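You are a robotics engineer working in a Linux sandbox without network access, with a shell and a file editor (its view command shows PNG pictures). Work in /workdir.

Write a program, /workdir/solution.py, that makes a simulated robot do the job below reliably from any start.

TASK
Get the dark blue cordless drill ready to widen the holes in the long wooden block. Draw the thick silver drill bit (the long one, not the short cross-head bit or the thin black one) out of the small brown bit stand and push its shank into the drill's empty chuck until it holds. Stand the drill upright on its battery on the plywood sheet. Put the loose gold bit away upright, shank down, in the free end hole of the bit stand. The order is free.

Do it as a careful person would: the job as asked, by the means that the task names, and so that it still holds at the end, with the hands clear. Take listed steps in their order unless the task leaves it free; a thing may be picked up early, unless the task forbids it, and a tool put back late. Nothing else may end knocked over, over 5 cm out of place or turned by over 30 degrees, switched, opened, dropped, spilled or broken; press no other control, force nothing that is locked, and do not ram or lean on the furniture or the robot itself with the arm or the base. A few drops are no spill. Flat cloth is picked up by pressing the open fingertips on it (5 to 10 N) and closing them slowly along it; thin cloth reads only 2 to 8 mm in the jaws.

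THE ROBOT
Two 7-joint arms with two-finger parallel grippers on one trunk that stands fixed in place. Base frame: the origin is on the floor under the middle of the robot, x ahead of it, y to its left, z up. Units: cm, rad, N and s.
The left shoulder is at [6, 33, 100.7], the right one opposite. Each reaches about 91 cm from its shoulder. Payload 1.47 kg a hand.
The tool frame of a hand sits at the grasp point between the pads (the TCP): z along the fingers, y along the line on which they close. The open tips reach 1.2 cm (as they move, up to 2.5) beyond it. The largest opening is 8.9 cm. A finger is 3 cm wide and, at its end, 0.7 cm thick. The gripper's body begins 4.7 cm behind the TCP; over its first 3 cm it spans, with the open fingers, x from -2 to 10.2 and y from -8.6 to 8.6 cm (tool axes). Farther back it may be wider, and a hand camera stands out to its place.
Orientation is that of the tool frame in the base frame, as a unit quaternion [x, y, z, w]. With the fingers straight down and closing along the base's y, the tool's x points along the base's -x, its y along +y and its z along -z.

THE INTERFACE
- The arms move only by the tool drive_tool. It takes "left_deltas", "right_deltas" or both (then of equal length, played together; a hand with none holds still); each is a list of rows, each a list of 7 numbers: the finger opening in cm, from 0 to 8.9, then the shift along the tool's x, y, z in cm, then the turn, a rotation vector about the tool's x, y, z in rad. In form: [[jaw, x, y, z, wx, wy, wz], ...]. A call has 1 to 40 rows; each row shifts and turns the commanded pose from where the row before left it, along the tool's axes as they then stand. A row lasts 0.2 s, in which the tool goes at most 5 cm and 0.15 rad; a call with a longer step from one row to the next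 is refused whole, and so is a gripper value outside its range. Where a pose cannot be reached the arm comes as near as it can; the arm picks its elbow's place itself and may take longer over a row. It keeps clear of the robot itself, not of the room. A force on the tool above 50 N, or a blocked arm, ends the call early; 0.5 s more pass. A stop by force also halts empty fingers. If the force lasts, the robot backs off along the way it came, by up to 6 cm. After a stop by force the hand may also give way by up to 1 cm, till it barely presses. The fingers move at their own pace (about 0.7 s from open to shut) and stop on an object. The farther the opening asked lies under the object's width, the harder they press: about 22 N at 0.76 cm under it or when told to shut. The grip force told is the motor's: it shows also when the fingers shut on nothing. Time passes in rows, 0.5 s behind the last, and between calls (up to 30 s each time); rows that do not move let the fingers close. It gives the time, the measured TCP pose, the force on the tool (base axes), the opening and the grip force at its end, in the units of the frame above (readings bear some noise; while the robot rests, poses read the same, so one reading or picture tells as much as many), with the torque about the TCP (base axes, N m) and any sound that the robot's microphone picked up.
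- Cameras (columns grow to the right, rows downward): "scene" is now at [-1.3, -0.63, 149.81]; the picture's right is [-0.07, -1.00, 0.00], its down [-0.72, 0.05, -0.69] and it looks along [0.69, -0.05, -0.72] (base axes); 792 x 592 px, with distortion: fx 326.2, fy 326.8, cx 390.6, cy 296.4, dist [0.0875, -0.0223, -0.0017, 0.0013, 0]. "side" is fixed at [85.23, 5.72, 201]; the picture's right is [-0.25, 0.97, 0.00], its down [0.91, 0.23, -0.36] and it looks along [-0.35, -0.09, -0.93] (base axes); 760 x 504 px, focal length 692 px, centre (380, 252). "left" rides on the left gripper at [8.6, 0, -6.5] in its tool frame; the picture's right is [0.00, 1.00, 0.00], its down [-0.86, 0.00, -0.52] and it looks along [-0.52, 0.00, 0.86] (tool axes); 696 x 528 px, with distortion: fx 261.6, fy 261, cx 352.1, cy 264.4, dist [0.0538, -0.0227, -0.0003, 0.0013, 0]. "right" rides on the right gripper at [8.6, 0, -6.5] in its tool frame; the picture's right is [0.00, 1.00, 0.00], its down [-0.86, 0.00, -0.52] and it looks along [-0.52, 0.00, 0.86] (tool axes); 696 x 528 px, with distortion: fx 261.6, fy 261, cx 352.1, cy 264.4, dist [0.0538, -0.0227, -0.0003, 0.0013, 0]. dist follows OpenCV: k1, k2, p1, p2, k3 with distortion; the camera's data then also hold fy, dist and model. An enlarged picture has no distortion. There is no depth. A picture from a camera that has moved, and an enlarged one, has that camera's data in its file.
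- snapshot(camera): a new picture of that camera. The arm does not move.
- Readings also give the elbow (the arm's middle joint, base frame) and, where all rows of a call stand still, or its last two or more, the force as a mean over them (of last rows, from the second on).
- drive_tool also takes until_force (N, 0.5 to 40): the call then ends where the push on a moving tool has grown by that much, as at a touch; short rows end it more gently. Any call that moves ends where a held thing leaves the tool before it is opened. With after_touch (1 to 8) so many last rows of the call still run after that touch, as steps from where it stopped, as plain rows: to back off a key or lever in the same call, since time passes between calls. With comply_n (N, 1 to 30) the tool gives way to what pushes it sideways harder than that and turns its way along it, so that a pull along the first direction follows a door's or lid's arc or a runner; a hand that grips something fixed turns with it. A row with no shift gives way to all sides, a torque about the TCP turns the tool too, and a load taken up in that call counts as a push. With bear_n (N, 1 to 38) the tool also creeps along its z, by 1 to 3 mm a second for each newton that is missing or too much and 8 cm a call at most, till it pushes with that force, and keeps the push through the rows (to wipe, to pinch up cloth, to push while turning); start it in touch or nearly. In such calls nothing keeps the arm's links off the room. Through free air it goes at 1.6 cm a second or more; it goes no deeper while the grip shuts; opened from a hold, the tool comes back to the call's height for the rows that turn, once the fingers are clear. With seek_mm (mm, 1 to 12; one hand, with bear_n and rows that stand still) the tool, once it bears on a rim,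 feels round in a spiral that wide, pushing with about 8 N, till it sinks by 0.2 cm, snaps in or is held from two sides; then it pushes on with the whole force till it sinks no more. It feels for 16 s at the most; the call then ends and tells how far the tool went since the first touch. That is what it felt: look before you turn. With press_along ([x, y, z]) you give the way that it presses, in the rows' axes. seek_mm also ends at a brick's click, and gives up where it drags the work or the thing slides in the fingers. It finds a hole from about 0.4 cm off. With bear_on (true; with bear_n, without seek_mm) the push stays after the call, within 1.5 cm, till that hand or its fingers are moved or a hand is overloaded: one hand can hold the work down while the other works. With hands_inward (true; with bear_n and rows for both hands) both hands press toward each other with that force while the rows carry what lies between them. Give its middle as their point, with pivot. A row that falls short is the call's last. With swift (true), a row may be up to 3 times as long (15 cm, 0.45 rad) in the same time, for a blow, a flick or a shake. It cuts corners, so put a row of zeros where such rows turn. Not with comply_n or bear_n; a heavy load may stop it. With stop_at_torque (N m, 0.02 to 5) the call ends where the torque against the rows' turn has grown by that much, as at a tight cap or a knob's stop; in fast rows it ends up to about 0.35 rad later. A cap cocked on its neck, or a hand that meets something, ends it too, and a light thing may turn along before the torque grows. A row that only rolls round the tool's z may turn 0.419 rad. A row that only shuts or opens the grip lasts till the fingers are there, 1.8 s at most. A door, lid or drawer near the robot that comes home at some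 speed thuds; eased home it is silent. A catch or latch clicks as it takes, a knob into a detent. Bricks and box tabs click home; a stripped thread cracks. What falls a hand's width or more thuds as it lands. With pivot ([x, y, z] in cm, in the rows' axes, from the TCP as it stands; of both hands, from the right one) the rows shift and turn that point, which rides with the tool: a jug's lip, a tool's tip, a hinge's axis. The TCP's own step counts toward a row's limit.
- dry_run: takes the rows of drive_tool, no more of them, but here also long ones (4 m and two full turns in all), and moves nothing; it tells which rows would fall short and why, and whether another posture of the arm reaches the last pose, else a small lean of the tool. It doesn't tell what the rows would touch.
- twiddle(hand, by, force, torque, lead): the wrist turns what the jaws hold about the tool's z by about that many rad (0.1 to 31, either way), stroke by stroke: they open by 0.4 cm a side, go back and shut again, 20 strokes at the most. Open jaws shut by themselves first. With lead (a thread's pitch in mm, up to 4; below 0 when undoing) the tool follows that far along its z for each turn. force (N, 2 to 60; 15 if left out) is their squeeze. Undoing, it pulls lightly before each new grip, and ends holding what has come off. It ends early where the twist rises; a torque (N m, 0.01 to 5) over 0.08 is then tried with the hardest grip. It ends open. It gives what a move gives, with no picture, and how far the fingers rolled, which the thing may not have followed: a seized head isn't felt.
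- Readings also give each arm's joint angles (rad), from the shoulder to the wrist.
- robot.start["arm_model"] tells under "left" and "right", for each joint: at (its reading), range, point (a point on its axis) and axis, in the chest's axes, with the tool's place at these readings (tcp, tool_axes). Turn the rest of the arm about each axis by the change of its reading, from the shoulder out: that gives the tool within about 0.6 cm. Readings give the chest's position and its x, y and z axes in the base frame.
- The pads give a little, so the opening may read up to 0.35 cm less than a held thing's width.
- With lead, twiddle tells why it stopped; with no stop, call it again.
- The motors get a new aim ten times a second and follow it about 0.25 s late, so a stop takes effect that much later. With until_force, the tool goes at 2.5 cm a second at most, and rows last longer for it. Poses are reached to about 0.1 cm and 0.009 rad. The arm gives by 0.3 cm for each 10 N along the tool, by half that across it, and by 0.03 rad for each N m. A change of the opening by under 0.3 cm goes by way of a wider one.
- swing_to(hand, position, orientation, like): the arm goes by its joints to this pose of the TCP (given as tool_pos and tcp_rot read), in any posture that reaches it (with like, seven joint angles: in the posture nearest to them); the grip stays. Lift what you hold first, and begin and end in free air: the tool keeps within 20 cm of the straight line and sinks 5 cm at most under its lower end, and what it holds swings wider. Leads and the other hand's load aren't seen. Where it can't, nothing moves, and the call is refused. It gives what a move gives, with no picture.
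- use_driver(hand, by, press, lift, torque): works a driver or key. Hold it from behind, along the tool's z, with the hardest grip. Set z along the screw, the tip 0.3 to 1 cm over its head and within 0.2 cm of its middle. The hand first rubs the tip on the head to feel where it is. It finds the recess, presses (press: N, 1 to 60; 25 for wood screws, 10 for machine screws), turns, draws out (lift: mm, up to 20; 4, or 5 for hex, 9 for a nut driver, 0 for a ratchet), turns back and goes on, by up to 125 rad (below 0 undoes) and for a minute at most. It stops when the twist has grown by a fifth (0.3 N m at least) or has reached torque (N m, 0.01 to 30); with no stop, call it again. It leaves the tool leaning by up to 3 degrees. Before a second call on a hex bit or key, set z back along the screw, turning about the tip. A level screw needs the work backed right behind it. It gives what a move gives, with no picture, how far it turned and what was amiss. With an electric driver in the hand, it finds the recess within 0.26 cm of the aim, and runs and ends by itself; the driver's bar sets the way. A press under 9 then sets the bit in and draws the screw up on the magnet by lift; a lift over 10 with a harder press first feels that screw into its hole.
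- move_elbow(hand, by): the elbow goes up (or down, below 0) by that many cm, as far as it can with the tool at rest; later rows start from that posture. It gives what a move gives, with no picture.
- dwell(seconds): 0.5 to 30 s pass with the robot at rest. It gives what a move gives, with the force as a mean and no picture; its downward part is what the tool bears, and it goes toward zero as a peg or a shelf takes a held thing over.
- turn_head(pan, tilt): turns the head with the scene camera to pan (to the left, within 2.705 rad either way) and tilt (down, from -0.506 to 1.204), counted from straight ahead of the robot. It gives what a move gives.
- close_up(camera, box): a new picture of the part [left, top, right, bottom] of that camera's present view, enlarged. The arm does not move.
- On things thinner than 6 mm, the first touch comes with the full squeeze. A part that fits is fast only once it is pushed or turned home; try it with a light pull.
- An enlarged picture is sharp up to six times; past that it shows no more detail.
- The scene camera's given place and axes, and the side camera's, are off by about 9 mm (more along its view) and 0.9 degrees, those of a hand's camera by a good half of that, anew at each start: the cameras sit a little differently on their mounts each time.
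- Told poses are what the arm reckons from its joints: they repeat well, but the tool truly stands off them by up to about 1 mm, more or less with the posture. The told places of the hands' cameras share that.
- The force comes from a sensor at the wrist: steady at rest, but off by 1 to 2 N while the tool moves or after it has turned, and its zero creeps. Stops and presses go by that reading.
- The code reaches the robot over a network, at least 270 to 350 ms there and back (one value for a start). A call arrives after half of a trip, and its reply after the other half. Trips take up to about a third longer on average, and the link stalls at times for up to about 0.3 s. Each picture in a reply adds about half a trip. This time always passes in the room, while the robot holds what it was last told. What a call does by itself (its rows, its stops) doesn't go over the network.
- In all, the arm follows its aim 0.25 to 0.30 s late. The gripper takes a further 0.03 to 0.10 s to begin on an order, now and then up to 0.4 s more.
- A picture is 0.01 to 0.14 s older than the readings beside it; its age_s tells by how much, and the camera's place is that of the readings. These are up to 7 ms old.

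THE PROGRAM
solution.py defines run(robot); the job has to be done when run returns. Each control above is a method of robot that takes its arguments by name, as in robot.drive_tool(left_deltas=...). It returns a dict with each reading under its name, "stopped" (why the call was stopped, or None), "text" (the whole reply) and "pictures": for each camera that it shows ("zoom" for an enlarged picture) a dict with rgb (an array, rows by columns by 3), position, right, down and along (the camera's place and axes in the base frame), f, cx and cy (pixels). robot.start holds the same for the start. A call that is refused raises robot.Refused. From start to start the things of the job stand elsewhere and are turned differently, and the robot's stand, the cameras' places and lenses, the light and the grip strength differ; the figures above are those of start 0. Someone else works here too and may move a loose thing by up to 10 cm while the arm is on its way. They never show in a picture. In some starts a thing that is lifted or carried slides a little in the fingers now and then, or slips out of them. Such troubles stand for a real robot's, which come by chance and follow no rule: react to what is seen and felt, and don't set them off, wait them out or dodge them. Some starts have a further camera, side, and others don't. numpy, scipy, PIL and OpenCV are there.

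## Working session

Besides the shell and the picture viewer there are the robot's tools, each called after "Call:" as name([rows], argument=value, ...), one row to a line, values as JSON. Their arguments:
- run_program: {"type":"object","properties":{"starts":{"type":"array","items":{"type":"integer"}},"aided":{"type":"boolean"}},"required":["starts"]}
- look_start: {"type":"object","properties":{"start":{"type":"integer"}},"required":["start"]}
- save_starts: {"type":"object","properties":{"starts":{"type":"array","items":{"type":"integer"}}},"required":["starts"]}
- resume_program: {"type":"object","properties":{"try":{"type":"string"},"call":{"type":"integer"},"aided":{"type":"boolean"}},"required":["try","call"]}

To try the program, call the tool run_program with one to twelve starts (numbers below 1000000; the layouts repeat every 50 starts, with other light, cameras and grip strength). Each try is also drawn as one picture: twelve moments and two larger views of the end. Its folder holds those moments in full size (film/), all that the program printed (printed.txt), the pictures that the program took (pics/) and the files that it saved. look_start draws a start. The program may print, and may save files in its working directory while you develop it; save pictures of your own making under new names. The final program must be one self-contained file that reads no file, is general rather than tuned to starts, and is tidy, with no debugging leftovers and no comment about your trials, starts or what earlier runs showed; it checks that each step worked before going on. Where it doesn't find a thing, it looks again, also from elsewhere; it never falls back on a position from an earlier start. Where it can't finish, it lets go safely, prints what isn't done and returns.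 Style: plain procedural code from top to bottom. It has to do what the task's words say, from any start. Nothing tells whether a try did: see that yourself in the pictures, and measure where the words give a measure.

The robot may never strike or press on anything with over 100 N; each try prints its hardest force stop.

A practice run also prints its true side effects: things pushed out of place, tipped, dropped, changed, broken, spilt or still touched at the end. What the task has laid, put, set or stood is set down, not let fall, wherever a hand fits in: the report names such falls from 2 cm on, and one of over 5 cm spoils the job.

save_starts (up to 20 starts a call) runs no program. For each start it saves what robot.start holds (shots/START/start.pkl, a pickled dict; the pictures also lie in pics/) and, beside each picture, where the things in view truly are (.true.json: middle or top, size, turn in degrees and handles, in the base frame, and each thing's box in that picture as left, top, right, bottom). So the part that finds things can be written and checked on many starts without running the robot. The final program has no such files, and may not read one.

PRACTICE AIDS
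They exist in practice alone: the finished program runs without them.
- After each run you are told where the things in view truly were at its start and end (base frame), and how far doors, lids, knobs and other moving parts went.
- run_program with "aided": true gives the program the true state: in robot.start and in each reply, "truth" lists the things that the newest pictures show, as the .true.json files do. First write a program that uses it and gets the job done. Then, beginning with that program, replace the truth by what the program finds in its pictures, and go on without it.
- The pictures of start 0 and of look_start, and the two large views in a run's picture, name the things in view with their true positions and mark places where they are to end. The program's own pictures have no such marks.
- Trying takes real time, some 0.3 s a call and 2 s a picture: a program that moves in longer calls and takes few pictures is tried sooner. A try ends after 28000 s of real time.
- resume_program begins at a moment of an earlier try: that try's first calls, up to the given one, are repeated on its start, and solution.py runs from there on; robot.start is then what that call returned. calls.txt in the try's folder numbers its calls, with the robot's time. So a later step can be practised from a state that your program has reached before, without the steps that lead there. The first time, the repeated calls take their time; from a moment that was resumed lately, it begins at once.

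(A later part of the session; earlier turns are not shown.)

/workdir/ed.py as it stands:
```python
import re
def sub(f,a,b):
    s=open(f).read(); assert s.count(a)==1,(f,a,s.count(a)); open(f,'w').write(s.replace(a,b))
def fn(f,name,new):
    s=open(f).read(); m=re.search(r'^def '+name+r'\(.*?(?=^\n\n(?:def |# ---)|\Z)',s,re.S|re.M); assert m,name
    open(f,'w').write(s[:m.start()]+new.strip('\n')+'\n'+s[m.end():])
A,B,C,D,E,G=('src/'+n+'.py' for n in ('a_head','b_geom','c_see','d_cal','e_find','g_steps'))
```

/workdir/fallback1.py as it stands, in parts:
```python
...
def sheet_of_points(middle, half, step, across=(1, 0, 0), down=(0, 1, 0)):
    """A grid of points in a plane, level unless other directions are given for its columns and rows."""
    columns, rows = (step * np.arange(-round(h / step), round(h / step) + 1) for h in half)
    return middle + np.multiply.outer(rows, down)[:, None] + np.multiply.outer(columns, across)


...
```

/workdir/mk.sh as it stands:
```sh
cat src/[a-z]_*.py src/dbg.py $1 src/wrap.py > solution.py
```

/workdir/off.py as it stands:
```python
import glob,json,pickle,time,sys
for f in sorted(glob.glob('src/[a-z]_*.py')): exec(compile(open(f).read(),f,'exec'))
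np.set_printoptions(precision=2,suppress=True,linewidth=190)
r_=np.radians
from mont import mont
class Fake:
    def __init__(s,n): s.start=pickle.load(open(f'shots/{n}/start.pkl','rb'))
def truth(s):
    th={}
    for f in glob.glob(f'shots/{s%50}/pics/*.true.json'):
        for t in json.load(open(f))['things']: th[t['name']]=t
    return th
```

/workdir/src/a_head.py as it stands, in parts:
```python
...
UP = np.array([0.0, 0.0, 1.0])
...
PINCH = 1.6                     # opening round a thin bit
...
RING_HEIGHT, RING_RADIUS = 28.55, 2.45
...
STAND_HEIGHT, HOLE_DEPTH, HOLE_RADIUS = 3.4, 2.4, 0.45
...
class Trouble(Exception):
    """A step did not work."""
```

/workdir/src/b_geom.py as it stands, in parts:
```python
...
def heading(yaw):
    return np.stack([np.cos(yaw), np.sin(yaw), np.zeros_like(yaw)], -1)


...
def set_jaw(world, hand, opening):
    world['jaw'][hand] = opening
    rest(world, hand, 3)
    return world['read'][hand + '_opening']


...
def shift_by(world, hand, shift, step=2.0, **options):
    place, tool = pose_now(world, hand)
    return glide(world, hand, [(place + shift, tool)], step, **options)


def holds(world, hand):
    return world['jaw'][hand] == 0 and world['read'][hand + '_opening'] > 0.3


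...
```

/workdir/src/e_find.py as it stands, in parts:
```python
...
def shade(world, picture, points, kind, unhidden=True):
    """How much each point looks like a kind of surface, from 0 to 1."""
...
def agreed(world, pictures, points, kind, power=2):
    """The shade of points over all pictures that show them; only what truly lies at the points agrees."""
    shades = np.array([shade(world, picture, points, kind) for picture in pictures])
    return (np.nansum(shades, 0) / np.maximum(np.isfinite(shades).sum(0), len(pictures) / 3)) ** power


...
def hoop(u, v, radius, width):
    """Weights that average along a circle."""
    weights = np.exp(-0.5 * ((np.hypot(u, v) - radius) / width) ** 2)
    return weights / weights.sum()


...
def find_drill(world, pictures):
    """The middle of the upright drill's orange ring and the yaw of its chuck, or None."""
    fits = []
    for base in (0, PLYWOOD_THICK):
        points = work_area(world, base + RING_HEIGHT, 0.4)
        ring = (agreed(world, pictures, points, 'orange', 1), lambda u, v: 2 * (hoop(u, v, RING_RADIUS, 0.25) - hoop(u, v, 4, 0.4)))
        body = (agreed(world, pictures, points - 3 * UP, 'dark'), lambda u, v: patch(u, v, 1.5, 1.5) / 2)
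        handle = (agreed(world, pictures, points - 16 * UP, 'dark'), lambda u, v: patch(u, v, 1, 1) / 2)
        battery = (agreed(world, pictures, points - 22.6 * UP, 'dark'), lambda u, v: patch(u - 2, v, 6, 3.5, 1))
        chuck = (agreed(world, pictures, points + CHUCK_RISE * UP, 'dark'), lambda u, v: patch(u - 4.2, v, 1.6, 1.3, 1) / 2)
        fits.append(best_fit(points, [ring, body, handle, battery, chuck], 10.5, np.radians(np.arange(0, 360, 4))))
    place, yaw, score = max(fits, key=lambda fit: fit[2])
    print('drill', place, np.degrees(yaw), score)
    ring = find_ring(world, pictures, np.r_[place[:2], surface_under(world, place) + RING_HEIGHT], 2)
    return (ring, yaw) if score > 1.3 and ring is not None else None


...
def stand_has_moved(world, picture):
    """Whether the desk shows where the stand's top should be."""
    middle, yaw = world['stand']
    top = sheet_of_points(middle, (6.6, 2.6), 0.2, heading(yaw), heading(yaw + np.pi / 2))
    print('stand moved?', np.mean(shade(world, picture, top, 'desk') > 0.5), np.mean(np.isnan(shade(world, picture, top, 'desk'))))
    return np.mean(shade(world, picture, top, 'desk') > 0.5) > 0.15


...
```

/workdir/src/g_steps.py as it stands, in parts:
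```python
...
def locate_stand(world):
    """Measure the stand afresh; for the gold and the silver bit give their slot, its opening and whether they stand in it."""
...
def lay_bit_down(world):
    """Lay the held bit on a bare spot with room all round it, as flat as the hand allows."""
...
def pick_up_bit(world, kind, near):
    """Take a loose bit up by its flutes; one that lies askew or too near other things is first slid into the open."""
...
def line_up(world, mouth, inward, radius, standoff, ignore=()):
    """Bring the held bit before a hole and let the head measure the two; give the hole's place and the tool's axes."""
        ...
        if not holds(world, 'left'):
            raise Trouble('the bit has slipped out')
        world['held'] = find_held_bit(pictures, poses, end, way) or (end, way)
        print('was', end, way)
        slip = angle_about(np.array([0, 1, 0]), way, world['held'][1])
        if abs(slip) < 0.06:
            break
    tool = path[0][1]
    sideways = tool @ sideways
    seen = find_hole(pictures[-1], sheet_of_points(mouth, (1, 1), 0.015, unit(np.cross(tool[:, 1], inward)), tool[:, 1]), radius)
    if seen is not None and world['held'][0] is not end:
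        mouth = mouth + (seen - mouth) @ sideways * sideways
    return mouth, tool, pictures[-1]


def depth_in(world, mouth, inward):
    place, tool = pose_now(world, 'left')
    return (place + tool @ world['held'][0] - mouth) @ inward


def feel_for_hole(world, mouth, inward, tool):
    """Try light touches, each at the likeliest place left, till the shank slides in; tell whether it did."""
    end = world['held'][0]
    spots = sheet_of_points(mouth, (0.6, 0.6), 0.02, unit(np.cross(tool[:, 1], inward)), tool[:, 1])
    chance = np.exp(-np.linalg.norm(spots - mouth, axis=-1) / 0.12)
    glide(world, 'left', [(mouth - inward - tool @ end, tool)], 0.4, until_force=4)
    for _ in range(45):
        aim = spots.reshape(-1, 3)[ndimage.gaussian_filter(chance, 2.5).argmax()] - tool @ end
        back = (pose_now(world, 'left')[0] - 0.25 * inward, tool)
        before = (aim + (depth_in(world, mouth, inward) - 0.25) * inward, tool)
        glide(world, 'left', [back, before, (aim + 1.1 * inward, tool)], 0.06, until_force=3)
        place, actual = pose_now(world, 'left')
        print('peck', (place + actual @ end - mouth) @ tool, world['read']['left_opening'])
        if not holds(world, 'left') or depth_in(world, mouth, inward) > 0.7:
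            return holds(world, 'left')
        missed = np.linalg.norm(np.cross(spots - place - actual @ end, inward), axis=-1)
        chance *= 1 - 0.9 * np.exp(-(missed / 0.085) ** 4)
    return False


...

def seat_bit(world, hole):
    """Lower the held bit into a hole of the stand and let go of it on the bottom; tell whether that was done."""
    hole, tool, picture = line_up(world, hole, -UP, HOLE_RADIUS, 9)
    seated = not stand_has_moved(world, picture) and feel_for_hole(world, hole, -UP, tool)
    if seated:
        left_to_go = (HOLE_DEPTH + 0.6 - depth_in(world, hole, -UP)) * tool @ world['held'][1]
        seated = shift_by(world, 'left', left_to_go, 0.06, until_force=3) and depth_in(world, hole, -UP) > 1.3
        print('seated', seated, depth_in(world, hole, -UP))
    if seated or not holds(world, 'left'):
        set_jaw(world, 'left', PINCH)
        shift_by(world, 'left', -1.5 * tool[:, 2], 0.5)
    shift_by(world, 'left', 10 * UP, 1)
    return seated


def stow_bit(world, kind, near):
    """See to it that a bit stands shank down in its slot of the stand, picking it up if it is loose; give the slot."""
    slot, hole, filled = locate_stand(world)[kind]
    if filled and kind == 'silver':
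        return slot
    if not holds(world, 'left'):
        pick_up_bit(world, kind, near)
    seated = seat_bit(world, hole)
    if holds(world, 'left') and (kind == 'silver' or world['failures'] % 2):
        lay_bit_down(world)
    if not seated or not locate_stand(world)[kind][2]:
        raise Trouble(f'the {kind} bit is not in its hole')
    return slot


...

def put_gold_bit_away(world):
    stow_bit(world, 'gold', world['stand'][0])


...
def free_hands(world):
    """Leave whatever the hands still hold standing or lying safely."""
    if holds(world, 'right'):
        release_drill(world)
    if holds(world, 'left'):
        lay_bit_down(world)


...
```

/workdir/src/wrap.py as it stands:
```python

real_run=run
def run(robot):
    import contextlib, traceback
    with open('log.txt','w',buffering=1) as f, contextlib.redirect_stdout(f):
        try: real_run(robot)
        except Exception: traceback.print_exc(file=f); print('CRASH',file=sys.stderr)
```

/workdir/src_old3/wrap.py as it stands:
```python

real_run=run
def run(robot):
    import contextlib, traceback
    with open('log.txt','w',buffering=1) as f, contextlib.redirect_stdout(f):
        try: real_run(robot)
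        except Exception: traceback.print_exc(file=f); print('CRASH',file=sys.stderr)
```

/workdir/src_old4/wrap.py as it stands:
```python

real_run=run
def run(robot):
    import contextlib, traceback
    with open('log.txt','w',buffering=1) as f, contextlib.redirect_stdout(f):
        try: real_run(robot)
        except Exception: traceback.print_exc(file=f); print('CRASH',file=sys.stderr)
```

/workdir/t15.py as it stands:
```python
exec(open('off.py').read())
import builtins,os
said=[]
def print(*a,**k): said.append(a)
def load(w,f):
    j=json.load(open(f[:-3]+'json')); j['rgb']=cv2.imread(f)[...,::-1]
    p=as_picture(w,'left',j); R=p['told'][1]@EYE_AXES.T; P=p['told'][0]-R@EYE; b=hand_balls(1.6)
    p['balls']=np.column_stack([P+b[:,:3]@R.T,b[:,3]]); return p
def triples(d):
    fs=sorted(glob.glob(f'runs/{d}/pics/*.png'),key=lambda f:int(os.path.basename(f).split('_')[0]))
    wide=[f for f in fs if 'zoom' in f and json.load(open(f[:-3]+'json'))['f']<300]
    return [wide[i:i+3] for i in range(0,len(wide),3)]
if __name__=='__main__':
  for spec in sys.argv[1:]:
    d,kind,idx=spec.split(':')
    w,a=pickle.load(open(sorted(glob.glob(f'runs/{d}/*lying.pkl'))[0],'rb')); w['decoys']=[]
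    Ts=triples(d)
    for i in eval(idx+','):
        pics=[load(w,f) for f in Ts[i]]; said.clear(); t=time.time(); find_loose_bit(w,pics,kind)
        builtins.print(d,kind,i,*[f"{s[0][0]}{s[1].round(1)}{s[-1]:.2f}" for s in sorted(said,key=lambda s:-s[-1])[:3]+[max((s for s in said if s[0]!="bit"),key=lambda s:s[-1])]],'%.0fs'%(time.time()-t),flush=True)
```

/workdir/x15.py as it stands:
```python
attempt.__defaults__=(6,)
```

View /workdir/v/a.png

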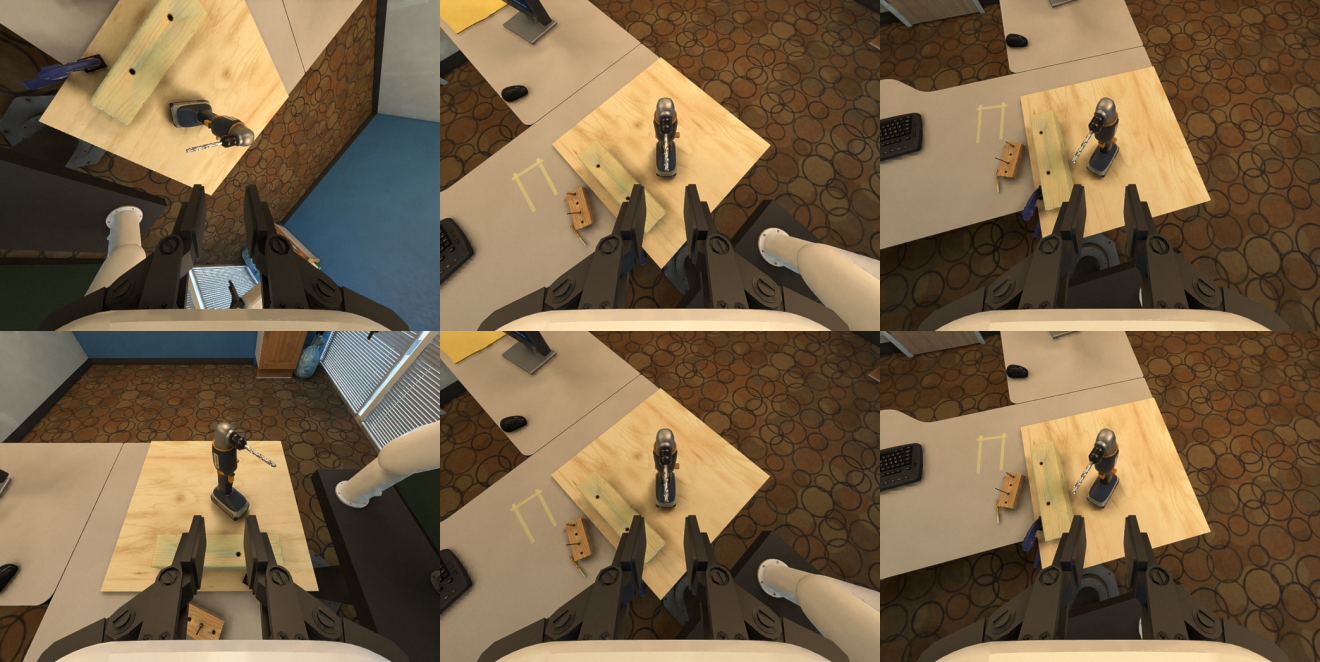

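```bash
cd /workdir && cat > t23.py <<'EOF'
__name__='x'; exec(open('t15.py').read())
import re
def agreed(world, pictures, points, kind, power=2):
    shades = np.array([shade(world, picture, points, kind) for picture in pictures])
    return (np.nansum(shades, 0) / np.maximum(np.isfinite(shades).sum(0), MIN)) ** power
def best_fit2(points, layers, size, yaws):
    step = np.linalg.norm(points[0, 1] - points[0, 0]); near = sheet_of_points(np.zeros(3), (size, size), step); S=-9
    for yaw in yaws:
        u, v = near @ heading(yaw), near @ heading(yaw + np.pi / 2)
        S=np.maximum(S,sum(cv2.filter2D(np.float32(layer), -1, weights(u, v), borderType=cv2.BORDER_CONSTANT) for layer, weights in layers))
    p=points.reshape(-1,3)[S.argmax()]
    far=np.linalg.norm(points-p,axis=-1)>(8 if step>.1 else 1)
    OUT.append((p,S.max(),S[far].max()))
    return p,0.,S.max()
best_fit=best_fit2
for d in sorted(glob.glob(sys.argv[1])):
    d=d[5:]; w,a=pickle.load(open(sorted(glob.glob(f'runs/{d}/*lying.pkl'))[0],'rb')); Ts=triples(d); line=d
    for i,f in ((2,find_drill),(1,find_stand)):
        pics=[load(w,x) for x in Ts[i]]
        for MIN in (1,2):
            OUT=[]; f(w,pics); b=max(OUT[:2],key=lambda o:o[1])
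            line+=f' | {b[0][:2].round()} {b[1]:.2f}/{b[2]:.2f}'+(f' r {OUT[2][1]:.2f}/{OUT[2][2]:.2f}' if f is find_drill and MIN>1 else '')
    builtins.print(line,flush=True)
EOF
(python3 t23.py 'runs/040*' > o1.txt 2>&1 & python3 t23.py 'runs/033*' > o2.txt 2>&1; wait; cat o1.txt o2.txt); for f in runs/03[3-9]*/log.txt runs/04*/log.txt; do grep -m1 "^ring" $f | awk '{printf "%.2f ", $NF}'; done; echo; for f in runs/03[3-9]*/log.txt runs/04*/log.txt; do grep -m1 "^drill" $f | awk '{printf "%.2f ", $NF}'; done
```

```text
040_start39 | [ 57. -32.] 1.87/1.69 | [ 57. -32.] 1.87/1.51 r 0.16/0.07 | [59.  3.] 0.73/0.21 | [59.  3.] 0.73/0.21
040_start52 | [ 54. -29.] 1.81/1.54 | [ 54. -29.] 1.81/1.37 r 0.15/0.05 | [48. 22.] 0.70/0.20 | [48. 22.] 0.70/0.20
040_start65 | [42. 16.] 1.55/1.52 | [ 58. -29.] 1.52/1.22 r 0.17/0.08 | [66.  8.] 0.72/0.49 | [66.  8.] 0.72/0.21
040_start67 | [ 56. -22.] 1.84/1.64 | [ 56. -22.] 1.84/1.61 r 0.15/0.06 | [56. 32.] 0.65/0.19 | [56. 32.] 0.65/0.19
040_start68 | [ 56. -32.] 1.72/1.70 | [ 56. -32.] 1.72/1.57 r 0.15/0.05 | [56. 23.] 0.66/0.19 | [56. 23.] 0.66/0.19
040_start72 | [ 58. -28.] 1.78/1.54 | [ 58. -28.] 1.78/1.50 r 0.15/0.07 | [67.  8.] 0.74/0.21 | [67.  8.] 0.74/0.21
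040_start76 | [ 26. -17.] 1.66/1.56 | [27. -0.] 1.58/1.50 r 0.00/0.00 | [64.  2.] 0.75/0.30 | [64.  2.] 0.75/0.21
040_start77 | [ 58. -29.] 1.55/1.48 | [ 58. -29.] 1.55/1.29 r 0.14/0.05 | [61. 10.] 0.81/0.24 | [61. 10.] 0.81/0.22
040_start81 | [ 57. -33.] 1.89/1.69 | [ 57. -33.] 1.89/1.50 r 0.14/0.07 | [63.  4.] 0.73/0.22 | [63.  4.] 0.73/0.22
040_start83 | [ 56. -27.] 1.64/1.58 | [ 56. -27.] 1.64/1.28 r 0.12/0.06 | [62. 13.] 0.73/0.36 | [62. 13.] 0.73/0.22
033_start10 | [ 55. -27.] 1.75/1.61 | [ 55. -27.] 1.75/1.67 r 0.10/0.05 | [64.  8.] 0.78/0.21 | [64.  8.] 0.78/0.21
033_start11 | [ 56. -28.] 1.54/1.43 | [ 56. -28.] 1.54/1.31 r 0.13/0.05 | [51. 29.] 0.73/0.22 | [51. 29.] 0.73/0.22
033_start13 | [ 58. -27.] 1.70/1.56 | [ 58. -27.] 1.70/1.45 r 0.13/0.05 | [46. 26.] 0.67/0.20 | [46. 26.] 0.67/0.20
033_start14 | [ 60. -29.] 1.95/1.62 | [ 60. -29.] 1.95/1.51 r 0.12/0.05 | [65.  8.] 0.75/0.22 | [65.  8.] 0.75/0.22
033_start16 | [ 52. -22.] 1.87/1.59 | [ 52. -22.] 1.87/1.55 r 0.14/0.05 | [61. 12.] 0.77/0.22 | [61. 12.] 0.77/0.22
033_start17 | [ 56. -22.] 1.67/1.56 | [ 56. -22.] 1.67/1.58 r 0.10/0.04 | [56. 33.] 0.68/0.21 | [56. 33.] 0.68/0.21
033_start18 | [ 57. -33.] 1.70/1.67 | [ 57. -33.] 1.70/1.55 r 0.14/0.06 | [56. 23.] 0.72/0.22 | [56. 23.] 0.72/0.22
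033_start19 | [ 56. -28.] 1.76/1.60 | [ 56. -28.] 1.76/1.52 r 0.11/0.05 | [52. 22.] 0.74/0.20 | [52. 22.] 0.74/0.20
033_start22 | [ 56. -29.] 1.72/1.54 | [ 56. -29.] 1.72/1.54 r 0.11/0.05 | [67.  8.] 0.76/0.20 | [67.  8.] 0.76/0.20
033_start4 | [ 56. -28.] 1.79/1.55 | [ 56. -28.] 1.79/1.42 r 0.16/0.06 | [68.  7.] 0.74/0.20 | [68.  7.] 0.74/0.20
033_start6 | [ 57. -28.] 1.78/1.59 | [ 57. -28.] 1.78/1.50 r 0.11/0.04 | [55. 26.] 0.75/0.21 | [55. 26.] 0.75/0.21
033_start8 | [ 58. -33.] 1.73/1.66 | [ 58. -33.] 1.73/1.51 r 0.15/0.06 | [48. 20.] 0.64/0.19 | [48. 20.] 0.64/0.19
0.10 0.12 0.12 0.14 0.12 0.10 0.09 0.10 0.11 0.14 0.13 0.11 0.11 0.10 0.16 0.11 0.14 0.13 0.15 0.15 0.15 0.10 0.12 0.11 0.14 0.13 0.12 0.17 0.14 0.11 0.17 0.12 0.11 0.15 0.13 0.14 0.15 0.09 0.14 0.14 0.12 0.11 0.11 0.10 
1.81 1.85 1.84 1.86 1.82 1.83 1.72 1.72 1.87 1.83 1.80 1.90 1.85 1.73 1.78 1.84 1.97 1.84 1.86 1.91 1.93 1.81 1.84 1.85 1.84 1.87 1.85 1.91 1.87 1.79 1.90 1.81 1.84 1.92 1.91 1.85 1.78 1.83 1.83 1.85 1.80 1.71 1.82 1.80 
```

```bash
cd /workdir && cat > e14.py <<'EOF'
exec(open('ed.py').read())
sub(E,"""        fits.append(best_fit(points, [ring, body, handle, battery, chuck], 10.5, np.radians(np.arange(0, 360, 4))))
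""","""        ground = (1 - agreed(world, pictures, points - RING_HEIGHT * UP, 'dark'), lambda u, v: hoop(u - 2, v, 10.5, 0.7))
        fits.append(best_fit(points, [ring, body, handle, battery, chuck, ground], 14, np.radians(np.arange(0, 360, 4))))
""")
sub(E,"np.isfinite(shades).sum(0), len(pictures) / 3)) ** power","np.isfinite(shades).sum(0), np.sqrt(len(pictures)))) ** power")
EOF
python3 e14.py; sed -i 's/for MIN in (1,2)/for MIN in (1.73,)/; s/((2,find_drill),(1,find_stand))/((2,find_drill),(0,find_drill))/; s/OUT.append((p,S.max(),S\[far\].max()))/OUT.append((p,S.max(),S[far].max(),points[far][S[far].argmax()]))/; s|{b\[2\]:.2f}'"'"'|{b[2]:.2f}{b[3][:2].round()}'"'"'|' t23.py; (python3 t23.py 'runs/040*' > o1.txt 2>&1 & python3 t23.py 'runs/033*' > o2.txt 2>&1; wait; cat o1.txt o2.txt)
```

```text
040_start39 | [ 57. -32.] 2.82/2.14[34. -3.] r 0.16/0.07 | [ 57. -31.] 2.84/1.99[36. -5.] r 0.15/0.06
040_start52 | [ 54. -29.] 2.77/2.03[36.  4.] r 0.15/0.05 | [ 56. -26.] 2.92/2.01[36.  5.] r 0.20/0.06
040_start65 | [ 58. -29.] 2.48/1.98[42.  0.] r 0.17/0.08 | [ 58. -27.] 2.82/1.89[39.  4.] r 0.17/0.06
040_start67 | [ 56. -22.] 2.81/1.97[ 40. -55.] r 0.15/0.06 | [ 56. -20.] 2.82/1.99[28. -5.] r 0.15/0.04
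040_start68 | [ 56. -32.] 2.67/2.18[38. 13.] r 0.15/0.05 | [ 56. -31.] 2.86/2.05[36. -3.] r 0.13/0.04
040_start72 | [ 58. -28.] 2.75/2.03[ 42. -61.] r 0.15/0.07 | [ 58. -26.] 2.91/1.93[ 42. -60.] r 0.14/0.05
040_start76 | [ 56. -32.] 2.51/2.10[ 50. -26.] r 0.12/0.04 | [ 56. -30.] 2.95/2.14[34. -4.] r 0.22/0.08
040_start77 | [ 58. -29.] 2.52/2.02[37.  1.] r 0.14/0.05 | [ 58. -27.] 2.71/1.94[37.  3.] r 0.11/0.04
040_start81 | [ 57. -33.] 2.84/2.15[34. -2.] r 0.14/0.07 | [ 57. -31.] 2.90/2.08[35. -3.] r 0.13/0.04
040_start83 | [ 56. -27.] 2.61/1.95[33.  1.] r 0.12/0.06 | [ 56. -25.] 2.70/2.00[34.  1.] r 0.13/0.04
033_start10 | [ 55. -27.] 2.72/2.11[ 44. -63.] r 0.10/0.05 | [ 55. -25.] 2.77/2.06[ 44. -63.] r 0.11/0.04
033_start11 | [ 56. -28.] 2.52/1.83[ 26. -14.] r 0.13/0.05 | [ 56. -26.] 2.70/1.83[36.  7.] r 0.17/0.06
033_start13 | [ 58. -27.] 2.67/2.15[37.  3.] r 0.13/0.05 | [ 57. -26.] 2.90/2.16[37.  4.] r 0.14/0.04
033_start14 | [ 60. -29.] 2.93/2.06[37.  4.] r 0.12/0.05 | [ 56. -26.] 3.04/1.97[37.  4.] r 0.20/0.05
033_start16 | [ 52. -22.] 2.84/1.97[ 26. -10.] r 0.14/0.05 | [ 52. -21.] 2.80/1.99[34.  9.] r 0.12/0.04
033_start17 | [ 56. -22.] 2.65/1.99[28. -2.] r 0.10/0.04 | [ 56. -21.] 2.64/1.95[ 40. -55.] r 0.13/0.03
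033_start18 | [ 57. -33.] 2.66/2.08[ 27. -34.] r 0.14/0.06 | [ 57. -32.] 2.90/2.04[38. -3.] r 0.14/0.04
033_start19 | [ 56. -28.] 2.72/2.07[ 41. -58.] r 0.11/0.05 | [ 56. -26.] 2.87/2.02[ 41. -61.] r 0.11/0.04
033_start22 | [ 56. -29.] 2.69/1.95[ 28. -24.] r 0.11/0.05 | [ 56. -28.] 2.94/1.97[ 28. -24.] r 0.15/0.05
033_start4 | [ 56. -28.] 2.76/2.05[ 50. -22.] r 0.16/0.06 | [ 56. -26.] 2.91/1.87[ 28. -26.] r 0.15/0.05
033_start6 | [ 57. -28.] 2.75/2.04[ 47. -62.] r 0.11/0.04 | [ 56. -27.] 3.03/2.09[ 42. -60.] r 0.13/0.05
033_start8 | [ 58. -33.] 2.68/2.06[ 27. -35.] r 0.15/0.06 | [ 57. -31.] 2.94/2.13[ 27. -34.] r 0.18/0.06
```

```bash
cd /workdir && cat > e15.py <<'EOF'
exec(open('ed.py').read())
sub(E,"if score > 1.3 and ring is not None","if score > 2.2 and ring is not None")
sub(G,"""    sideways = tool @ sideways
    seen =""","""    seen =""")
sub(G,"        mouth = mouth + (seen - mouth) @ sideways * sideways\n","        mouth = seen + (mouth - seen) @ tool[:, 1] / (sight @ tool[:, 1]) * sight\n")
fn(G,'seat_bit','''
def seat_bit(world, hole):
    """Lower the held bit into a hole of the stand and let go of it on the bottom; tell whether that was done."""
    hole, tool, picture = line_up(world, hole, -UP, HOLE_RADIUS, 9)
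    seated = False
    if not stand_has_moved(world, picture) and feel_for_hole(world, hole, -UP, tool):
        for force in (3, 4, 6):
            deeper = (HOLE_DEPTH + 0.8 - depth_in(world, hole, -UP)) * tool @ world['held'][1]
            seated = shift_by(world, 'left', deeper, 0.06, until_force=force) and depth_in(world, hole, -UP) > 1.5
            print('seated', seated, depth_in(world, hole, -UP))
            if seated:
                break
    if seated or not holds(world, 'left'):
        set_jaw(world, 'left', PINCH)
        shift_by(world, 'left', -1.5 * tool[:, 2], 0.5)
    shift_by(world, 'left', 10 * UP, 1)
    return seated
''')
fn(G,'stow_bit','''
def stow_bit(world, kind, near):
    """See to it that a bit stands shank down in its slot of the stand, picking it up if it is loose; give the slot."""
    slot, hole, filled = locate_stand(world)[kind]
    if filled and kind == 'silver':
        return slot
    pick_up_bit(world, kind, near)
    seated = seat_bit(world, hole) or (holds(world, 'left') and seat_bit(world, hole))
    if holds(world, 'left'):
        lay_bit_down(world)
    if not seated or not locate_stand(world)[kind][2]:
        raise Trouble(f'the {kind} bit is not in its hole')
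    return slot
''')
sub(G,"""def put_gold_bit_away(world):
""","""def put_gold_bit_away(world):
    free_hands(world)
""")
sub(G,"for _ in range(45):","for _ in range(20 + 10 * min(world['failures'], 3)):")
EOF
python3 e15.py; sh mk.sh x15.py
```

```text
(no output)
```

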